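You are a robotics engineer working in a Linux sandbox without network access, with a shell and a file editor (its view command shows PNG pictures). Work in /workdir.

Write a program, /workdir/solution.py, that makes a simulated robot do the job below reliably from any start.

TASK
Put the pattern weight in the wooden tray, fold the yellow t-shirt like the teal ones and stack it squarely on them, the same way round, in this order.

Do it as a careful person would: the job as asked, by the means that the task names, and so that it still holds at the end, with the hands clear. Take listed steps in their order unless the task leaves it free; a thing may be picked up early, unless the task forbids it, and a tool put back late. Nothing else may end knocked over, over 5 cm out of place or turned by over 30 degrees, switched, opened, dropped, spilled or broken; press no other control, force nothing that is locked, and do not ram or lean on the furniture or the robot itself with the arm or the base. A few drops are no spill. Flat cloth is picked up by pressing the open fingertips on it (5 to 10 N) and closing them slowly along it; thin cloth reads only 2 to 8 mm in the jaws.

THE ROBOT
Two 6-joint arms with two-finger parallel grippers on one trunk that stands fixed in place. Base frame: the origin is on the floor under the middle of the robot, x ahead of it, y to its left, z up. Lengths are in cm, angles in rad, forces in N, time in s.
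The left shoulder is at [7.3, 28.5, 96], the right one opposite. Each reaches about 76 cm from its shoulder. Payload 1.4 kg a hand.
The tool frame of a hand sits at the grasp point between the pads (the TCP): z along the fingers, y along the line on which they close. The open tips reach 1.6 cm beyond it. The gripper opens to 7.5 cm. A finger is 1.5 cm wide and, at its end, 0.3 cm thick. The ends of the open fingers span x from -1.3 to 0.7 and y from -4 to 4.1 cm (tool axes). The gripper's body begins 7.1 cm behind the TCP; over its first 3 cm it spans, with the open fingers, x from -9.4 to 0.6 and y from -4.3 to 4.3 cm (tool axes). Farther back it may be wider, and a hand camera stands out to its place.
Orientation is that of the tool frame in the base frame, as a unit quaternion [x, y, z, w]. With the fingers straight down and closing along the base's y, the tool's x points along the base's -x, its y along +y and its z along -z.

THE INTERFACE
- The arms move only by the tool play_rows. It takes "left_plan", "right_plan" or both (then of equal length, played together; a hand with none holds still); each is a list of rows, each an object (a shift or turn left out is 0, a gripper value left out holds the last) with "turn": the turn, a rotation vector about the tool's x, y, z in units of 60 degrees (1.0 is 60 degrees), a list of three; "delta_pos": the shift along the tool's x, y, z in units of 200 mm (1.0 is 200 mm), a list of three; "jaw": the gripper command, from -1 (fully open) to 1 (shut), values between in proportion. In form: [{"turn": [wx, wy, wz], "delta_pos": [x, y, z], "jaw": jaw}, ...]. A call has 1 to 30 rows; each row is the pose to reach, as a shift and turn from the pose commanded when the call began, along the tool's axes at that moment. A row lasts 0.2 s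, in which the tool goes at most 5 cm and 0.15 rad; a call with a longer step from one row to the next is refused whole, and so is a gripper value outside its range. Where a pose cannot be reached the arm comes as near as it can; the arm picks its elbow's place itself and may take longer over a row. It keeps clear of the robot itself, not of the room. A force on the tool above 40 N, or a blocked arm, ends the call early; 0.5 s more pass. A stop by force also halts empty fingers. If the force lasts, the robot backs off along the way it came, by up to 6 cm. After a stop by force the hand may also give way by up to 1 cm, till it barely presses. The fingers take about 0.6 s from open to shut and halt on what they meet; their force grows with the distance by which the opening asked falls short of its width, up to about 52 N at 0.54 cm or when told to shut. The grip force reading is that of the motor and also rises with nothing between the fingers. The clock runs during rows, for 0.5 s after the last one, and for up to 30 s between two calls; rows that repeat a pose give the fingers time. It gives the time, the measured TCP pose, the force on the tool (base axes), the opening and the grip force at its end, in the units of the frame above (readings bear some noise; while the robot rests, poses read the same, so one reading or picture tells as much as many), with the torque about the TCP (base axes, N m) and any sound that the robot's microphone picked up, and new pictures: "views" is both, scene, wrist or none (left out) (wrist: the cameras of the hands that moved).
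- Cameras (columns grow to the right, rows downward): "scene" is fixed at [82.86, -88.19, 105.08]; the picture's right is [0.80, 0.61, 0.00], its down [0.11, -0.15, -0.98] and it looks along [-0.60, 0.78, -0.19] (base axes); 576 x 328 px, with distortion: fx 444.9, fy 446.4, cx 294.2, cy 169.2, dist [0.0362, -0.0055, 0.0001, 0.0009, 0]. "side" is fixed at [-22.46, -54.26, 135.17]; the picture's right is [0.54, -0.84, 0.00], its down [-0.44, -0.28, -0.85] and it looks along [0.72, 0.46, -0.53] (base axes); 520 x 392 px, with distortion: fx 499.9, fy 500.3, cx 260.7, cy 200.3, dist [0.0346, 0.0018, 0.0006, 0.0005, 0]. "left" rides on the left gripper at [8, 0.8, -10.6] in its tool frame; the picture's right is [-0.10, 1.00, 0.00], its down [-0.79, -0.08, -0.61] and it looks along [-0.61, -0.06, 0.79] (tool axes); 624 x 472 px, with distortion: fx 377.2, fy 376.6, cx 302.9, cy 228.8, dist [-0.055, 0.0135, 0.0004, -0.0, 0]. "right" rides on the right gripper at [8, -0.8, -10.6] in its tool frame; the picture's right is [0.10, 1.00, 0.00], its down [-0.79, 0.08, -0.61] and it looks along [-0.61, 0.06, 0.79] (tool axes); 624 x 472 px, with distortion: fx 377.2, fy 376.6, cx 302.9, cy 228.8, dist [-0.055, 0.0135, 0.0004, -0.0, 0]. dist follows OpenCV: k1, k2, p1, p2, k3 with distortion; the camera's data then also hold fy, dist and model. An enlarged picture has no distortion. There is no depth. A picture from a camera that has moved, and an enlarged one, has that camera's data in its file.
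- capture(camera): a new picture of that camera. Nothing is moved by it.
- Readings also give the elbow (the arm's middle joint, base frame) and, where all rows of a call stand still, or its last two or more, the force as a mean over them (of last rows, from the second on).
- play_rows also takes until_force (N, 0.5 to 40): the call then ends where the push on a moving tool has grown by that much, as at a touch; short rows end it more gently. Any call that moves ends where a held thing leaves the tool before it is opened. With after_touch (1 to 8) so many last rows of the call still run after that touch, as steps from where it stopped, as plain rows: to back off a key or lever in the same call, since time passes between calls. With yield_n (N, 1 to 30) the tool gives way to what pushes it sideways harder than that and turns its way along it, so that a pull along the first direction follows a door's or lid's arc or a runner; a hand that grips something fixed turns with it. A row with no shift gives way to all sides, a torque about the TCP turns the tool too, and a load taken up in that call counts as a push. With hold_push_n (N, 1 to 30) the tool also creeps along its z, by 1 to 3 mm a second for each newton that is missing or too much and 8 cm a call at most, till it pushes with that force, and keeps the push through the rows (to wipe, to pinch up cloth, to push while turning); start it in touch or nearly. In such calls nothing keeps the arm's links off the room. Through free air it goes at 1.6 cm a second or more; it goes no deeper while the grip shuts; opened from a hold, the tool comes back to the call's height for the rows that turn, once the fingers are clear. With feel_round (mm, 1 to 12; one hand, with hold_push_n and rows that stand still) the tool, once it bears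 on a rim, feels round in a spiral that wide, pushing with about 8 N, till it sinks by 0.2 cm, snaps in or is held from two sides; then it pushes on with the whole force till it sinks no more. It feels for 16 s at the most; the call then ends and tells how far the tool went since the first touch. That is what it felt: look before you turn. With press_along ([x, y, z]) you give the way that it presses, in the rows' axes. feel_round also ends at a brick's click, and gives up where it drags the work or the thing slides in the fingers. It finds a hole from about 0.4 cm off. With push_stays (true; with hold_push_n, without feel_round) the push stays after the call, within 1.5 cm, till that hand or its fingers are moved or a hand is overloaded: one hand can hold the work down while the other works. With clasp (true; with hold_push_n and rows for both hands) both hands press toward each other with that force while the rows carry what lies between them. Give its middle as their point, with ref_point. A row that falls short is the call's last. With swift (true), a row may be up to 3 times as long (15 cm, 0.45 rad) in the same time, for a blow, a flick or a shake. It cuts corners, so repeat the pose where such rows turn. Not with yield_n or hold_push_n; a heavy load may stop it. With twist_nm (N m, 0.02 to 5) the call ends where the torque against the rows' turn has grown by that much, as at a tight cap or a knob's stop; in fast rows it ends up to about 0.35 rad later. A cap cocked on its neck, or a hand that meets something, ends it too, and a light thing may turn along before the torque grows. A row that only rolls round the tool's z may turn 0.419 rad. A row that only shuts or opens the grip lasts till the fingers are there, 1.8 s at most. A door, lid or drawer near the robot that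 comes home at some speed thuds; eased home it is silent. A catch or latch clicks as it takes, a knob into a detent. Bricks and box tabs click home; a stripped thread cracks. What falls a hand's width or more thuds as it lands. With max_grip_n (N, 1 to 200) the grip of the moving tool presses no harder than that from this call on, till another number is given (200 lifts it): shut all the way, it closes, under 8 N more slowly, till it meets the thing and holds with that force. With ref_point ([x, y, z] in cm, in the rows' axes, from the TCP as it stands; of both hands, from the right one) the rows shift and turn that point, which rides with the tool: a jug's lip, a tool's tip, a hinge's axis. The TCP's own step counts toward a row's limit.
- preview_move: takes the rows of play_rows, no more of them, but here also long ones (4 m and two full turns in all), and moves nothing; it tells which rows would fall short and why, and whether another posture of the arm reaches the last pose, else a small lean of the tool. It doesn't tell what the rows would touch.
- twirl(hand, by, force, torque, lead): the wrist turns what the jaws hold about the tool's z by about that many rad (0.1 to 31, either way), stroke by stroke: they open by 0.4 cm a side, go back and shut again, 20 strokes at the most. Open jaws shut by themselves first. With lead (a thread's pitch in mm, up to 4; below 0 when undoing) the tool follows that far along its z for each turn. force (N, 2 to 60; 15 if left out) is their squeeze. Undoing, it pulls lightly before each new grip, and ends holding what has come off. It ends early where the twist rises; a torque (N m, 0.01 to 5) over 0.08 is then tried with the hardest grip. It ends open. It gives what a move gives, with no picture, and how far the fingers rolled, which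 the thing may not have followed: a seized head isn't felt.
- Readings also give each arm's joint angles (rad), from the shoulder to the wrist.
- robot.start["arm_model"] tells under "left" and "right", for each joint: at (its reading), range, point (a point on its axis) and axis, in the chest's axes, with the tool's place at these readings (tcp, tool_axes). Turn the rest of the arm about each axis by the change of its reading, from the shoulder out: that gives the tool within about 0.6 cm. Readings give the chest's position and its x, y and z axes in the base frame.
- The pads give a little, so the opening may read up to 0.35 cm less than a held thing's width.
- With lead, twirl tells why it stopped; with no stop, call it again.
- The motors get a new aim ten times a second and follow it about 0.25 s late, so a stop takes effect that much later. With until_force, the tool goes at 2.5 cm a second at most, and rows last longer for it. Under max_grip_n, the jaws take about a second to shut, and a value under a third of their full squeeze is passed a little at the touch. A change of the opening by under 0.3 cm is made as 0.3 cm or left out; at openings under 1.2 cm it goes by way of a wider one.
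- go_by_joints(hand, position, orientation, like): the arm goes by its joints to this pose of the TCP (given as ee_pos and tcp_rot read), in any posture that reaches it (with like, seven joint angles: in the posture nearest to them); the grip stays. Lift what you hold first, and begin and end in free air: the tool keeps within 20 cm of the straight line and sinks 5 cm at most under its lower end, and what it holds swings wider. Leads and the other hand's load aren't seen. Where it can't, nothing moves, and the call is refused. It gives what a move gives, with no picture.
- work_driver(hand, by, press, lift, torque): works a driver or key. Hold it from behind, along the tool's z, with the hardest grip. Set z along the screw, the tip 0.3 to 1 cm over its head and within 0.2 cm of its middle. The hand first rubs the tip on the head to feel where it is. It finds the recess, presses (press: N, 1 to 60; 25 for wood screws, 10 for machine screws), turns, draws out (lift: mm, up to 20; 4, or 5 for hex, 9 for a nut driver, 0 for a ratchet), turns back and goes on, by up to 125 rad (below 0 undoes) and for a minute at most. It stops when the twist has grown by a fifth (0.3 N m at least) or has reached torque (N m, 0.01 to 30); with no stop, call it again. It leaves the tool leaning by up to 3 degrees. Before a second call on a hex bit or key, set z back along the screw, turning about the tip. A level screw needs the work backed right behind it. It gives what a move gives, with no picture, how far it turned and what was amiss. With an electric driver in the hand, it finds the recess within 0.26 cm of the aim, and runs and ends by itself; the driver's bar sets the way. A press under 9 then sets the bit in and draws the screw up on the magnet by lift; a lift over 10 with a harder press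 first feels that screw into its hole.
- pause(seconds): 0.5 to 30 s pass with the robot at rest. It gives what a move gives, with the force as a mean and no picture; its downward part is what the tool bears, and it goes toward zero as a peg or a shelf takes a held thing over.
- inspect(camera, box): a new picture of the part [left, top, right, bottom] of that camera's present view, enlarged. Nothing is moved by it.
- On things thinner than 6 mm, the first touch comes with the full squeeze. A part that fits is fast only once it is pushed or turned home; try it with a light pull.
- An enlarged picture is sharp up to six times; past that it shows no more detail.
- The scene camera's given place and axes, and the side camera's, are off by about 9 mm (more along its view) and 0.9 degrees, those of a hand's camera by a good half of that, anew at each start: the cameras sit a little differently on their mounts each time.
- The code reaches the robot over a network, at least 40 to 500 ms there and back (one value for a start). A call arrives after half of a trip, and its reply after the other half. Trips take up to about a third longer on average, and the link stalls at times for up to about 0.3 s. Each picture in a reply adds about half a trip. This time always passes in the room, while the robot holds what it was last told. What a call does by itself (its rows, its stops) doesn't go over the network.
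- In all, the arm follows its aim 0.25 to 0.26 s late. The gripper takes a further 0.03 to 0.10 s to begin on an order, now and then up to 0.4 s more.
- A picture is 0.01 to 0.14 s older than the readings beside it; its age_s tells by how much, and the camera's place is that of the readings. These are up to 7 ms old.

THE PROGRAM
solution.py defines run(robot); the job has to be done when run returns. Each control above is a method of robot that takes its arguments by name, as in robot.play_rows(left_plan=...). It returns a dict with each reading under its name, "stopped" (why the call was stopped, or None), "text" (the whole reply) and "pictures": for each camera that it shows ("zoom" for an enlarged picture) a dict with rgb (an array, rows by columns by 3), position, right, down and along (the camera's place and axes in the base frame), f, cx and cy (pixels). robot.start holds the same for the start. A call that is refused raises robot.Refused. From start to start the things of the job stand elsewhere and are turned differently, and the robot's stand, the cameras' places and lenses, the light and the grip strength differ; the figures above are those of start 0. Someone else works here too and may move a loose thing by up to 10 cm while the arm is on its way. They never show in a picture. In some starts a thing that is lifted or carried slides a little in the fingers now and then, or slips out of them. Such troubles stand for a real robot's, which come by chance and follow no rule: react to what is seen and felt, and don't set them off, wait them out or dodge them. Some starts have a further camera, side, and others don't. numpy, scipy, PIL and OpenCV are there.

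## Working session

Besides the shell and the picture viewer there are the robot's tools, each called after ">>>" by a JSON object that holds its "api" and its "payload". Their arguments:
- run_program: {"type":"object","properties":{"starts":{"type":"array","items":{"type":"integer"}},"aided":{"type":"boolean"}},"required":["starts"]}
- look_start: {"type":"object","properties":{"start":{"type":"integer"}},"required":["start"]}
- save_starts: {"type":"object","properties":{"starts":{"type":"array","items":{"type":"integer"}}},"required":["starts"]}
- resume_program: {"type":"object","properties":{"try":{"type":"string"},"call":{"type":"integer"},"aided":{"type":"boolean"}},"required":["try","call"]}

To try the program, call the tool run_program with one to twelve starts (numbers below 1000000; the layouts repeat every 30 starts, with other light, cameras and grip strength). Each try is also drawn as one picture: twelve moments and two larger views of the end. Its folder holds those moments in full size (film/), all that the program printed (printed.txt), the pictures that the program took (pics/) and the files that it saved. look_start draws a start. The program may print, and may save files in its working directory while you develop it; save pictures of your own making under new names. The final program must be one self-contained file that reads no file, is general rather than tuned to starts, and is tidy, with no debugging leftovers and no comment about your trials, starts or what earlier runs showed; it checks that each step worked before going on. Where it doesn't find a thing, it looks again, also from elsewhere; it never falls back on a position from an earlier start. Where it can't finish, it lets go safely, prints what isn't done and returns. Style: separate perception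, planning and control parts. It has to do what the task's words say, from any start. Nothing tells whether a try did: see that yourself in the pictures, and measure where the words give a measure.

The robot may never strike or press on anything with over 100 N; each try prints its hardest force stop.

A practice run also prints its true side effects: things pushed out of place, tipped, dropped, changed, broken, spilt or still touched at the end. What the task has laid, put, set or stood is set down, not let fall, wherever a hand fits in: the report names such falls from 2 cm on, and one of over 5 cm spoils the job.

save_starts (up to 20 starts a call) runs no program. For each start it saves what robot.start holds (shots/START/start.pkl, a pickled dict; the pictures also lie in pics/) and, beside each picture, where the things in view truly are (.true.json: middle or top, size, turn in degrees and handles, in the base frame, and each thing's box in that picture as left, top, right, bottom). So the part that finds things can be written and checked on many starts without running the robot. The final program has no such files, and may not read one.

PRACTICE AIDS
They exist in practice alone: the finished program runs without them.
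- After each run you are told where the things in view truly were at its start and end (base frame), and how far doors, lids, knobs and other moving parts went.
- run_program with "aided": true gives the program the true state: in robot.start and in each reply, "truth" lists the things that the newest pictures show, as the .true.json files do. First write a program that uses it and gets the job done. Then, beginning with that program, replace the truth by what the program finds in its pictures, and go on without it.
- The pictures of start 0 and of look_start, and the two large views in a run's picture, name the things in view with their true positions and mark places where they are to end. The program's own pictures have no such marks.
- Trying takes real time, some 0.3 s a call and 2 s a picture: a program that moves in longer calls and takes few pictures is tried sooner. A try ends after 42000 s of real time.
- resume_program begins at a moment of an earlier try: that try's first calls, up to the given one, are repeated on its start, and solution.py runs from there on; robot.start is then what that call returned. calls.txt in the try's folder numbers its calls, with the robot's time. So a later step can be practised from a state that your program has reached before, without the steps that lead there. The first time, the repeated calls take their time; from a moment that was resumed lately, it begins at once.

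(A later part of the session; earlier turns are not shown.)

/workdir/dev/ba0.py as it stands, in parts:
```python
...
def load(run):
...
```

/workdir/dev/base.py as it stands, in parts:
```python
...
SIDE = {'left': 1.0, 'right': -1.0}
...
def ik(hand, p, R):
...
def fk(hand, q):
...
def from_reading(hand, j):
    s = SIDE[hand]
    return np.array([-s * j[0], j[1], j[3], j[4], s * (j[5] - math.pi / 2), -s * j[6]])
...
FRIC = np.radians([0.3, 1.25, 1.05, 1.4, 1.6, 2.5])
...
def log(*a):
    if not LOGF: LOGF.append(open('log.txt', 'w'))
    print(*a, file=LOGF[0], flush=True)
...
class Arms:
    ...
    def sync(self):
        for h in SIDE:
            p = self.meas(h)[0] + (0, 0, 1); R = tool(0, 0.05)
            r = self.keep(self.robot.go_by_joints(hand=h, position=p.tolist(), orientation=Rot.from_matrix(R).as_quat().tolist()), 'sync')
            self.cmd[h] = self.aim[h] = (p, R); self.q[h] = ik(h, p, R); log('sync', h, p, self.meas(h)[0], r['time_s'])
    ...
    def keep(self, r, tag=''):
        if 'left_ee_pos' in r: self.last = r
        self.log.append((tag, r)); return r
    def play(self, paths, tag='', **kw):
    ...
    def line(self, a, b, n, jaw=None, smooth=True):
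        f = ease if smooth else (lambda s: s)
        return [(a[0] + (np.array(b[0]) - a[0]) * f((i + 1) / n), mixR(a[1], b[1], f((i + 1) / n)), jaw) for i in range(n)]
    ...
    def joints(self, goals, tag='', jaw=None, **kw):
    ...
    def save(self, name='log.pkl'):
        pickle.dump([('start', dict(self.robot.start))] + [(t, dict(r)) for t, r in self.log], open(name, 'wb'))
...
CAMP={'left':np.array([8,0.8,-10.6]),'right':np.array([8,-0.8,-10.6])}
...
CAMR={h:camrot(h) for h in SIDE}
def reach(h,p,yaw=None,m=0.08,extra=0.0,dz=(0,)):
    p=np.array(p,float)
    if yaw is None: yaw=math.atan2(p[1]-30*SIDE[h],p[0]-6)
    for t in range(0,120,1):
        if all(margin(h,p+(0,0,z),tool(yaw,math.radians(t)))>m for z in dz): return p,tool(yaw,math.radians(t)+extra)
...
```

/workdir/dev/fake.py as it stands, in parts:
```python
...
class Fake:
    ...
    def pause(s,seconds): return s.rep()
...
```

View /workdir/tmp/m.png

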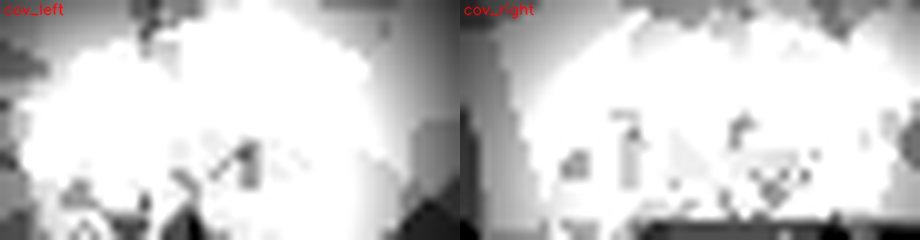

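```bash
cd /workdir/dev; cat > e4.py <<'E'
SURVEY=[((20,20,100,55,0,0),(-20,20,100,55,0,0)),
((60,20,100,80,60,35),(-40,20,70,80,0,105)),
((70,0,85,80,40,105),(-30,0,95,80,45,80)),
((55,35,70,75,-10,-50),(-40,0,85,80,-20,-105)),
((40,20,60,80,-40,-105),(-30,0,100,80,-50,-70)),
((10,10,65,80,-55,-105),(-10,0,70,80,-60,-105)),
((-10,0,100,80,-20,-105),(40,20,60,80,-40,-105)),
((-5,10,100,60,-30,-70),(55,35,70,75,-10,-50)),
((5,0,100,80,0,0),(70,0,85,80,50,105)),
((20,0,100,80,40,70),(20,20,100,60,60,70))]
def mirror(h,a):
    s=SIDE[h];return np.radians([-s*a[0],a[1],a[2],a[3],s*a[4],s*a[5]])
def run(robot):
    FRIC[:]=0
    A=Arms(robot)
    try:
        A.sync()
        for pr in SURVEY:
            A.joints({h:fk(h,mirror(h,a))[:2] for h,a in zip(SIDE,pr)},'pose',jaw=-1,views='wrist')
        rng=np.random.default_rng(int(abs(robot.start['left_ee_pos'][0])*100))
        for k in range(16):
            G={}
            for h in SIDE:
                G[h]=reach(h,(rng.uniform(32,52),rng.uniform(12,28) if h=='left' else rng.uniform(-40,-14),rng.uniform(94,102)),rng.uniform(-0.7,0.7),m=0.2,dz=(-7,0,3))
            A.joints(G,'big')
            if k%4==0: A.keep(robot.pause(seconds=1.0),'pause')
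            for j in range(3):
                d=rng.normal(size=3)*[0.3,1,2][j]*(1,1,0.5)+(0,0,-4*(j==0))
                G={h:(A.aim[h][0]+d,A.aim[h][1]@Rot.from_rotvec(rng.normal(size=3)*0.03*j).as_matrix()) for h in SIDE}
                n=int(rng.choice([1,2,4,8]))
                A.play({h:A.line(A.aim[h],G[h],n,None,k%2==0) for h in SIDE},'small%d_%d'%(n,k%2))
            if k%4==1: A.keep(robot.pause(seconds=1.0),'pause')
    finally:
        A.save()
        print('real',time.time()-A.t0)
E
cat > chk.py <<'E'
from base import *
exec(open('e4.py').read())
def caps(h,q):
    p,R,(s,e,j4,w)=fk(h,q);t=np.linspace(0,1,5)[:,None]
    return np.vstack([s+(e-s)*t,e+(j4-e)*t,w,p,p+R@CAMP[h],p+R@(0,8,-9),p+R@(0,-8,-9)])
prev=None
for pr in SURVEY:
    q={h:mirror(h,a) for h,a in zip(SIDE,pr)}
    print([(fk(h,q[h])[0].round(),(fk(h,q[h])[0]+fk(h,q[h])[1]@CAMP[h]).round(),round((fk(h,q[h])[1]@CAMR[h])[2,2],2)) for h in SIDE],end=' ')
    if prev:
        d=[];ym=[];zm=[]
        for s in np.linspace(0,1,12):
            a,b=[caps(h,prev[h]+(q[h]-prev[h])*s) for h in SIDE];d.append(np.linalg.norm(a[:,None]-b,axis=2).min());ym.append(a[:,1].max());zm.append(min(a[:,2].min(),b[:,2].min()))
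        print(round(min(d)),round(max(ym)),round(min(zm)))
    else: print()
    prev=q
E
python3 chk.py | sed 's/array//g; s/np.float64//g'; cat base.py e4.py > ../solution.py; python3 fake.py 3 17
```

```text
[(([37., 19., 89.]), ([29., 23., 99.]), (-0.74)), (([ 37., -41.,  89.]), ([ 28., -39.,  99.]), (-0.74))] 
[(([ 33.,  14., 102.]), ([ 26.,  13., 114.]), (-0.85)), (([ 35., -59., 103.]), ([ 30., -66., 114.]), (-0.82))] 36 29 89
[(([ 30.,   5., 114.]), ([ 29.,   5., 127.]), (-1.0)), (([ 22., -57., 110.]), ([ 22., -54., 123.]), (-0.98))] 33 28 96
[(([24., -6., 94.]), ([ 17.,  -3., 105.]), (-0.85)), (([ 37., -44., 110.]), ([ 38., -39., 123.]), (-0.94))] 25 28 94
[(([ 29.,  -7., 115.]), ([ 26.,  -4., 128.]), (-0.97)), (([ 36., -29., 109.]), ([ 31., -31., 121.]), (-0.93))] 24 29 94
[(([ 38.,   8., 122.]), ([ 35.,  13., 134.]), (-0.9)), (([ 38., -19., 127.]), ([ 33., -23., 138.]), (-0.84))] 24 30 96
[(([ 36.,  25., 102.]), ([ 38.,  22., 115.]), (-0.95)), (([ 29.,   7., 115.]), ([ 26.,   4., 128.]), (-0.97))] 17 35 96
[(([ 41.,  21., 100.]), ([ 35.,  20., 112.]), (-0.9)), (([24.,  6., 94.]), ([ 17.,   3., 105.]), (-0.85))] 10 35 94
[(([ 29.,  28., 100.]), ([ 21.,  30., 111.]), (-0.79)), (([ 31.,  -6., 116.]), ([ 28.,  -6., 129.]), (-0.97))] 15 36 94
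[(([ 35.,  34., 107.]), ([ 33.,  34., 120.]), (-0.99)), (([ 43., -34., 102.]), ([ 40., -30., 114.]), (-0.91))] 22 36 96
real 0.3412795066833496
3 110.39999999999999
real 0.3551902770996094
17 112.60000000000002
```

```bash
cd /workdir/dev; python3 - <<'E'
s=open('e4.py').read()
a=s.index('SURVEY=');b=s.index('def mirror')
s='''SURVEY=[((20,20,90,65,0,0),(-20,20,90,65,0,0)),
((60,20,100,80,60,35),(-40,20,70,80,0,105)),
((70,0,85,80,40,105),(-30,0,95,80,45,80)),
((35,35,70,75,-10,-50),(-40,0,85,80,-20,-105)),
((35,20,60,80,-40,-105),(-35,0,100,80,-50,-70)),
((10,10,65,80,-55,-105),(-20,0,70,80,-60,-105)),
((-10,0,100,80,-20,-105),(20,20,60,80,-40,-105)),
((-5,10,100,60,-30,-70),(20,35,70,75,-10,-50)),
((5,0,100,80,0,0),(65,0,85,80,50,105)),
((28,0,100,80,40,70),(20,20,100,60,60,70))]
'''+s[b:]
open('e4.py','w').write(s)
E
python3 chk.py | sed 's/array//g; s/np.float64//g' | awk '{print $(NF-2),$(NF-1),$NF}'; cat base.py e4.py > ../solution.py
```

```text
-39., 104.]), (-0.74))]
36 29 94
33 28 96
33 29 94
28 29 94
28 30 96
25 35 96
25 35 94
24 36 94
24 36 96
```

>>> {"api": "run_program", "payload": {"starts": [0,1,4,6,7,9,17,18,23,27,28,29], "aided": true}}

```text
start 0: the program ran to its end; ended at 166 s after 84 calls; force stops 0; side effects: none; picture: runs/007_start0/film.png
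truly, at the start (base frame, cm): pattern weight middle [53.4, -35.1, 75.8], turned -31.0 degrees; wooden tray top [50.0, 12.5, 74.5], turned 90.0 degrees; yellow t-shirt middle [52.6, -12.9, 76.4], its own corners (two of the hem, then the upper outer ends) [[51.4, -10.4, 74.2], [48.3, -5.1, 74.3], [50.5, -4.7, 74.4], [57.0, -18.6, 74.1]], the middle of its top edge [56.0, -1.4, 74.2], 26% lying open; wooden tray middle [50.0, 12.5, 75.1], turned -90.0 degrees; folded teal t-shirt middle [55.7, -61.7, 77.0], turned -116.0 degrees; folded teal t-shirt middle [55.9, -61.5, 75.0], turned -119.0 degrees
truly, at the end (base frame, cm): pattern weight middle [53.4, -35.1, 75.8], turned -31.0 degrees; wooden tray top [50.0, 12.5, 74.5], turned 90.0 degrees; yellow t-shirt middle [52.6, -12.9, 76.4], its own corners (two of the hem, then the upper outer ends) [[51.4, -10.4, 74.2], [48.3, -5.1, 74.3], [50.5, -4.7, 74.4], [57.0, -18.6, 74.1]], the middle of its top edge [56.0, -1.4, 74.2], 26% lying open; wooden tray middle [50.0, 12.5, 75.1], turned -90.0 degrees; beeswax middle [84.0, 17.0, 75.1], turned 90.0 degrees
real 98.13137865066528

start 1: the program ran to its end; ended at 134 s after 84 calls; force stops 0; side effects: none; picture: runs/007_start1/film.png
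truly, at the start (base frame, cm): pattern weight middle [47.6, -24.8, 75.8], turned -86.0 degrees; wooden tray top [45.0, 17.5, 74.5], turned 90.0 degrees; yellow t-shirt middle [48.0, -8.1, 76.4], its own corners (two of the hem, then the upper outer ends) [[45.7, -6.5, 74.2], [40.4, -3.3, 74.3], [42.2, -1.9, 74.4], [54.6, -10.9, 74.1]], the middle of its top edge [45.3, 3.6, 74.2], 27% lying open; wooden tray middle [45.0, 17.5, 75.1], turned -90.0 degrees
truly, at the end (base frame, cm): pattern weight middle [47.6, -24.8, 75.8], turned -86.0 degrees; wooden tray top [45.0, 17.5, 74.5], turned 90.0 degrees; yellow t-shirt middle [48.0, -8.1, 76.4], its own corners (two of the hem, then the upper outer ends) [[45.7, -6.5, 74.2], [40.4, -3.3, 74.3], [42.2, -1.9, 74.4], [54.6, -10.9, 74.1]], the middle of its top edge [45.3, 3.6, 74.2], 27% lying open; wooden tray middle [45.0, 17.5, 75.1], turned -90.0 degrees; folded teal t-shirt middle [58.0, -58.0, 77.0], turned -104.0 degrees; folded teal t-shirt middle [58.4, -57.7, 75.0], turned -107.0 degrees; beeswax middle [79.0, 22.0, 75.1], turned 90.0 degrees
real 86.64039993286133

start 4: the program ran to its end; ended at 136 s after 84 calls; force stops 0; side effects: none; picture: runs/007_start4/film.png
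truly, at the start (base frame, cm): pattern weight middle [56.9, 30.9, 75.8], turned -5.0 degrees; wooden tray top [15.9, 47.7, 74.5], turned 135.0 degrees; yellow t-shirt middle [35.7, 31.7, 76.4], its own corners (two of the hem, then the upper outer ends) [[33.0, 31.0, 74.2], [27.2, 29.0, 74.3], [27.2, 31.2, 74.4], [42.1, 34.9, 74.1]], the middle of its top edge [25.0, 37.2, 74.2], 26% lying open; wooden tray middle [15.9, 47.7, 75.1], turned -45.0 degrees
truly, at the end (base frame, cm): pattern weight middle [56.9, 30.9, 75.8], turned -5.0 degrees; wooden tray top [15.9, 47.7, 74.5], turned 135.0 degrees; yellow t-shirt middle [35.7, 31.7, 76.4], its own corners (two of the hem, then the upper outer ends) [[33.0, 31.0, 74.2], [27.2, 29.0, 74.3], [27.2, 31.2, 74.4], [42.1, 34.9, 74.1]], the middle of its top edge [25.0, 37.2, 74.2], 26% lying open; wooden tray middle [15.9, 47.7, 75.1], turned -45.0 degrees; folded teal t-shirt middle [68.5, 2.5, 77.0], turned -12.0 degrees; folded teal t-shirt middle [68.1, 2.9, 75.0], turned -15.0 degrees
real 85.97085857391357

start 6: the program crashed; ended at 113 s after 66 calls; force stops 0; side effects: none; picture: runs/007_start6/film.png
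truly, at the start (base frame, cm): pattern weight middle [48.9, -9.1, 75.8], turned -154.0 degrees; wooden tray top [50.0, 32.5, 74.5], turned 90.0 degrees; yellow t-shirt middle [55.1, 7.0, 76.4], its own corners (two of the hem, then the upper outer ends) [[53.2, 9.0, 74.2], [48.6, 13.2, 74.3], [50.7, 14.2, 74.4], [61.0, 2.8, 74.1]], the middle of its top edge [54.9, 18.9, 74.2], 26% lying open; folded teal t-shirt middle [51.3, -36.9, 77.0], turned -126.0 degrees; folded teal t-shirt middle [51.4, -36.5, 75.0], turned -129.0 degrees; wooden tray middle [50.0, 32.5, 75.1], turned -90.0 degrees
truly, at the end (base frame, cm): pattern weight middle [48.9, -9.1, 75.8], turned -154.0 degrees; wooden tray top [50.0, 32.5, 74.5], turned 90.0 degrees; yellow t-shirt middle [55.1, 7.0, 76.4], its own corners (two of the hem, then the upper outer ends) [[53.2, 9.0, 74.2], [48.6, 13.2, 74.3], [50.7, 14.2, 74.4], [61.0, 2.8, 74.1]], the middle of its top edge [54.9, 18.9, 74.2], 26% lying open; wooden tray middle [50.0, 32.5, 75.1], turned -90.0 degrees; folded teal t-shirt middle [51.3, -36.9, 77.0], turned -126.0 degrees; folded teal t-shirt middle [51.4, -36.5, 75.0], turned -129.0 degrees; beeswax middle [84.0, 37.0, 75.1], turned 90.0 degrees
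real 72.07048082351685
Traceback (most recent call last):
  File "solution.py", line 170, in run
    A.joints(G,'big')
    ~~~~~~~~^^^^^^^^^
  File "solution.py", line 118, in joints
    q0 = {h: ik(h, *self.aim[h]) for h in goals}; q1 = {h: ik(h, *goals[h]) for h in goals}
                                                           ~~^^^^^^^^^^^^^^
TypeError: Value after * must be an iterable, not NoneType

start 7: the program ran to its end; ended at 130 s after 84 calls; force stops 0; side effects: none; picture: runs/007_start7/film.png
truly, at the start (base frame, cm): pattern weight middle [27.9, -25.6, 75.8], turned -132.0 degrees; wooden tray top [35.0, 27.5, 74.5], turned 90.0 degrees; yellow t-shirt middle [35.6, -0.3, 76.4], its own corners (two of the hem, then the upper outer ends) [[33.2, 1.1, 74.2], [27.7, 3.8, 74.3], [29.3, 5.3, 74.4], [42.5, -2.6, 74.1]], the middle of its top edge [32.0, 11.1, 74.2], 26% lying open; wooden tray middle [35.0, 27.5, 75.1], turned -90.0 degrees; folded teal t-shirt middle [37.3, -49.0, 77.0], turned -53.0 degrees; folded teal t-shirt middle [37.2, -48.8, 75.0], turned -56.0 degrees
truly, at the end (base frame, cm): pattern weight middle [27.9, -25.6, 75.8], turned -132.0 degrees; wooden tray top [35.0, 27.5, 74.5], turned 90.0 degrees; yellow t-shirt middle [35.6, -0.3, 76.4], its own corners (two of the hem, then the upper outer ends) [[33.2, 1.1, 74.2], [27.7, 3.8, 74.3], [29.3, 5.3, 74.4], [42.5, -2.6, 74.1]], the middle of its top edge [32.0, 11.1, 74.2], 26% lying open; folded teal t-shirt middle [37.3, -49.0, 77.0], turned -53.0 degrees; folded teal t-shirt middle [37.2, -48.8, 75.0], turned -56.0 degrees; wooden tray middle [35.0, 27.5, 75.1], turned -90.0 degrees; beeswax middle [69.0, 32.0, 75.1], turned 90.0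 degrees
real 82.80053901672363

start 9: the program ran to its end; ended at 129 s after 84 calls; force stops 0; side effects: none; picture: runs/007_start9/film.png
truly, at the start (base frame, cm): pattern weight middle [27.4, -25.1, 75.8], turned -168.0 degrees; wooden tray top [35.0, 17.5, 74.5], turned 90.0 degrees; yellow t-shirt middle [35.4, -7.8, 76.4], its own corners (two of the hem, then the upper outer ends) [[33.6, -5.6, 74.2], [29.3, -1.2, 74.3], [31.4, -0.3, 74.4], [41.1, -12.2, 74.1]], the middle of its top edge [35.8, 4.2, 74.2], 26% lying open; wooden tray middle [35.0, 17.5, 75.1], turned -90.0 degrees; folded teal t-shirt middle [40.6, -59.6, 77.0], turned -64.0 degrees; folded teal t-shirt middle [40.8, -58.7, 75.0], turned -67.0 degrees
truly, at the end (base frame, cm): pattern weight middle [27.4, -25.1, 75.8], turned -168.0 degrees; wooden tray top [35.0, 17.5, 74.5], turned 90.0 degrees; yellow t-shirt middle [35.4, -7.8, 76.4], its own corners (two of the hem, then the upper outer ends) [[33.6, -5.6, 74.2], [29.3, -1.2, 74.3], [31.4, -0.3, 74.4], [41.1, -12.2, 74.1]], the middle of its top edge [35.8, 4.2, 74.2], 26% lying open; wooden tray middle [35.0, 17.5, 75.1], turned -90.0 degrees; beeswax middle [69.0, 22.0, 75.1], turned 90.0 degrees; folded teal t-shirt middle [40.6, -59.6, 77.0], turned -64.0 degrees; folded teal t-shirt middle [40.8, -58.7, 75.0], turned -67.0 degrees
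real 80.40390872955322

start 17: the program ran to its end; ended at 143 s after 84 calls; force stops 0; side effects: none; picture: runs/007_start17/film.png
truly, at the start (base frame, cm): pattern weight middle [33.3, -19.8, 75.8], turned -114.0 degrees; wooden tray top [65.4, 1.8, 74.5], turned 45.0 degrees; yellow t-shirt middle [47.7, -18.1, 76.4], its own corners (two of the hem, then the upper outer ends) [[48.6, -15.5, 74.2], [50.1, -9.5, 74.3], [51.9, -10.7, 74.4], [46.9, -25.2, 74.1]], the middle of its top edge [58.1, -12.2, 74.2], 26% lying open; folded teal t-shirt middle [27.6, -53.8, 77.0], turned -96.0 degrees; folded teal t-shirt middle [27.6, -53.7, 75.0], turned -99.0 degrees; wooden tray middle [65.4, 1.8, 75.1], turned -135.0 degrees
truly, at the end (base frame, cm): pattern weight middle [33.3, -19.8, 75.8], turned -114.0 degrees; wooden tray top [65.4, 1.8, 74.5], turned 45.0 degrees; yellow t-shirt middle [47.7, -18.1, 76.4], its own corners (two of the hem, then the upper outer ends) [[48.6, -15.5, 74.2], [50.1, -9.5, 74.3], [51.9, -10.7, 74.4], [46.9, -25.2, 74.1]], the middle of its top edge [58.1, -12.2, 74.2], 26% lying open; folded teal t-shirt middle [27.6, -53.8, 77.0], turned -96.0 degrees; folded teal t-shirt middle [27.6, -53.7, 75.0], turned -99.0 degrees; wooden tray middle [65.4, 1.8, 75.1], turned -135.0 degrees
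real 88.83404779434204

start 18: the program ran to its end; ended at 158 s after 84 calls; force stops 0; side effects: none; picture: runs/007_start18/film.png
truly, at the start (base frame, cm): pattern weight middle [49.3, -38.7, 75.8], turned -99.0 degrees; wooden tray top [50.0, 12.5, 74.5], turned 90.0 degrees; yellow t-shirt middle [53.0, -20.6, 76.4], its own corners (two of the hem, then the upper outer ends) [[52.1, -18.0, 74.2], [49.5, -12.3, 74.3], [51.8, -12.2, 74.4], [56.7, -26.7, 74.1]], the middle of its top edge [57.6, -9.5, 74.2], 26% lying open; wooden tray middle [50.0, 12.5, 75.1], turned -90.0 degrees
truly, at the end (base frame, cm): pattern weight middle [49.3, -38.7, 75.8], turned -99.0 degrees; wooden tray top [50.0, 12.5, 74.5], turned 90.0 degrees; yellow t-shirt middle [53.0, -20.6, 76.4], its own corners (two of the hem, then the upper outer ends) [[52.1, -18.0, 74.2], [49.5, -12.3, 74.3], [51.8, -12.2, 74.4], [56.7, -26.7, 74.1]], the middle of its top edge [57.6, -9.5, 74.2], 26% lying open; wooden tray middle [50.0, 12.5, 75.1], turned -90.0 degrees
real 95.0736620426178

start 23: the program ran to its end; ended at 124 s after 84 calls; force stops 0; side effects: none; picture: runs/007_start23/film.png
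truly, at the start (base frame, cm): pattern weight middle [34.7, 9.2, 75.8], turned 147.0 degrees; wooden tray top [15.9, 47.7, 74.5], turned 135.0 degrees; yellow t-shirt middle [35.7, 27.2, 76.4], its own corners (two of the hem, then the upper outer ends) [[32.9, 26.9, 74.2], [26.8, 25.9, 74.3], [27.3, 28.2, 74.4], [42.6, 29.2, 74.1]], the middle of its top edge [26.2, 34.4, 74.2], 26% lying open; wooden tray middle [15.9, 47.7, 75.1], turned -45.0 degrees
truly, at the end (base frame, cm): pattern weight middle [34.7, 9.2, 75.8], turned 147.0 degrees; wooden tray top [15.9, 47.7, 74.5], turned 135.0 degrees; yellow t-shirt middle [35.7, 27.2, 76.4], its own corners (two of the hem, then the upper outer ends) [[32.9, 26.9, 74.2], [26.8, 25.9, 74.3], [27.3, 28.2, 74.4], [42.6, 29.2, 74.1]], the middle of its top edge [26.2, 34.4, 74.2], 26% lying open; folded teal t-shirt middle [70.8, 1.3, 77.0], turned -43.0 degrees; folded teal t-shirt middle [70.8, 2.1, 75.0], turned -45.0 degrees; wooden tray middle [15.9, 47.7, 75.1], turned -45.0 degrees
real 79.87656474113464

start 27: the program ran to its end; ended at 130 s after 84 calls; force stops 0; side effects: none; picture: runs/007_start27/film.png
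truly, at the start (base frame, cm): pattern weight middle [41.7, -13.5, 75.8], turned -58.0 degrees; wooden tray top [55.0, 37.5, 74.5], turned 90.0 degrees; yellow t-shirt middle [59.3, 6.5, 76.4], its own corners (two of the hem, then the upper outer ends) [[57.7, 8.8, 74.2], [53.8, 13.6, 74.3], [56.0, 14.3, 74.4], [64.5, 1.5, 74.1]], the middle of its top edge [60.9, 18.4, 74.2], 26% lying open; wooden tray middle [55.0, 37.5, 75.1], turned -90.0 degrees; folded teal t-shirt middle [56.9, -31.7, 77.0], turned -115.0 degrees; folded teal t-shirt middle [57.2, -31.6, 75.0], turned -118.0 degrees
truly, at the end (base frame, cm): pattern weight middle [41.7, -13.5, 75.8], turned -58.0 degrees; wooden tray top [55.0, 37.5, 74.5], turned 90.0 degrees; yellow t-shirt middle [59.3, 6.5, 76.4], its own corners (two of the hem, then the upper outer ends) [[57.7, 8.8, 74.2], [53.8, 13.6, 74.3], [56.0, 14.3, 74.4], [64.5, 1.5, 74.1]], the middle of its top edge [60.9, 18.4, 74.2], 26% lying open; folded teal t-shirt middle [56.9, -31.7, 77.0], turned -115.0 degrees; folded teal t-shirt middle [57.2, -31.6, 75.0], turned -118.0 degrees; wooden tray middle [55.0, 37.5, 75.1], turned -90.0 degrees
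real 83.39001941680908

start 28: the program ran to its end; ended at 143 s after 84 calls; force stops 0; side effects: none; picture: runs/007_start28/film.png
truly, at the start (base frame, cm): pattern weight middle [56.6, -38.8, 75.8], turned -131.0 degrees; wooden tray top [50.0, 12.5, 74.5], turned 90.0 degrees; yellow t-shirt middle [56.9, -11.8, 76.4], its own corners (two of the hem, then the upper outer ends) [[55.0, -9.8, 74.2], [50.3, -5.7, 74.3], [52.3, -4.6, 74.4], [62.9, -15.7, 74.1]], the middle of its top edge [56.4, 0.2, 74.2], 26% lying open; wooden tray middle [50.0, 12.5, 75.1], turned -90.0 degrees; folded teal t-shirt middle [47.8, -57.6, 77.0], turned -78.0 degrees; folded teal t-shirt middle [48.2, -56.7, 75.0], turned -81.0 degrees
truly, at the end (base frame, cm): pattern weight middle [56.6, -38.8, 75.8], turned -131.0 degrees; wooden tray top [50.0, 12.5, 74.5], turned 90.0 degrees; yellow t-shirt middle [56.9, -11.8, 76.4], its own corners (two of the hem, then the upper outer ends) [[55.0, -9.8, 74.2], [50.3, -5.7, 74.3], [52.3, -4.6, 74.4], [62.9, -15.7, 74.1]], the middle of its top edge [56.4, 0.2, 74.2], 26% lying open; wooden tray middle [50.0, 12.5, 75.1], turned -90.0 degrees; folded teal t-shirt middle [47.8, -57.6, 77.0], turned -78.0 degrees; folded teal t-shirt middle [48.2, -56.7, 75.0], turned -81.0 degrees
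real 88.53504157066345

start 29: the program crashed; ended at 51 s after 22 calls; force stops 0; side effects: none; picture: runs/007_start29/film.png
truly, at the start (base frame, cm): pattern weight middle [54.9, -30.9, 75.8], turned -31.0 degrees; wooden tray top [50.0, 17.5, 74.5], turned 90.0 degrees; yellow t-shirt middle [60.3, -8.5, 76.4], its own corners (two of the hem, then the upper outer ends) [[57.9, -7.0, 74.2], [52.5, -4.1, 74.3], [54.2, -2.6, 74.4], [67.0, -11.1, 74.1]], the middle of its top edge [57.1, 3.1, 74.2], 26% lying open; folded teal t-shirt middle [43.7, -55.6, 77.0], turned -78.0 degrees; folded teal t-shirt middle [44.1, -54.6, 75.0], turned -80.0 degrees; wooden tray middle [50.0, 17.5, 75.1], turned -90.0 degrees
truly, at the end (base frame, cm): pattern weight middle [54.9, -30.9, 75.8], turned -31.0 degrees; wooden tray top [50.0, 17.5, 74.5], turned 90.0 degrees; yellow t-shirt middle [60.3, -8.5, 76.4], its own corners (two of the hem, then the upper outer ends) [[57.9, -7.0, 74.2], [52.5, -4.1, 74.3], [54.2, -2.6, 74.4], [67.0, -11.1, 74.1]], the middle of its top edge [57.1, 3.1, 74.2], 26% lying open; wooden tray middle [50.0, 17.5, 75.1], turned -90.0 degrees; beeswax middle [84.0, 22.0, 75.1], turned 90.0 degrees; folded teal t-shirt middle [43.7, -55.6, 77.0], turned -78.0 degrees; folded teal t-shirt middle [44.1, -54.6, 75.0], turned -80.0 degrees
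real 37.115139961242676
Traceback (most recent call last):
  File "solution.py", line 170, in run
    A.joints(G,'big')
    ~~~~~~~~^^^^^^^^^
  File "solution.py", line 120, in joints
    paths = {h: [fk(h, q0[h] + (q1[h] - q0[h]) * ease((i + 1) / m))[:2] + (jaw,) for i in range(m)] for h in goals}
                                ~~~~~~^~~~~~~
TypeError: unsupported operand type(s) for -: 'float' and 'NoneType'
```

```bash
cd /workdir/dev; cat > a3.py <<'E'
from base import *
import glob
D=[]
for run in sorted(glob.glob('../runs/007_*')):
    L=pickle.load(open(run+'/log.pkl','rb'));prev={};pc={}
    for tag,r in L:
        for h in SIDE:
            qm=from_reading(h,r[h+'_joint angles'])
            if 'aim' in r:
                qc=ik(h,*r['aim'][h])
                if qc is not None and h in pc and pc[h] is not None: D.append((run,h,tag,qc,qm,pc[h],prev[h]))
                pc[h]=qc
            elif tag=='pause': D.append((run,h,tag,pc[h],qm,pc[h],prev[h]))
            prev[h]=qm
pickle.dump(D,open('../tmp/fr.pkl','wb'))
P=np.degrees([d[4]-d[6] for d in D if d[2]=='pause']);print('creep',np.abs(P).mean(0),np.abs(P).max(0))
im=np.full((3*260,6*260,3),255,np.uint8)
for row,sel in enumerate([lambda t:t in('big','pose'),lambda t:t[:6] in('small1','small2'),lambda t:t[:6] in('small4','small8')]):
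  for j in range(6):
    o=np.array([j*260+130,row*260+130]);cv2.line(im,(o[0]-125,o[1]),(o[0]+125,o[1]),(0,0,0));cv2.line(im,(o[0],o[1]-125),(o[0],o[1]+125),(0,0,0))
    for k in(-3,-2,-1,1,2,3): cv2.line(im,(o[0]-125,o[1]+k*35),(o[0]+125,o[1]+k*35),(220,220,220))
    for d in D:
        if sel(d[2]):
            x=np.degrees(d[3][j]-d[6][j]);y=np.degrees(d[3][j]-d[4][j])
            cv2.circle(im,(int(o[0]+np.clip(x*(2 if row==0 else 12),-125,125)),int(o[1]-y*35)),1,(255,0,0) if d[2][-1]=='0' or d[2]=='big' else (0,0,255),-1)
cv2.imwrite('../tmp/m.png',im)
E
python3 a3.py
```

```text
creep [0.05 0.1  0.17 0.54 0.41 0.92] [0.52 1.09 1.66 3.61 2.52 5.67]
```

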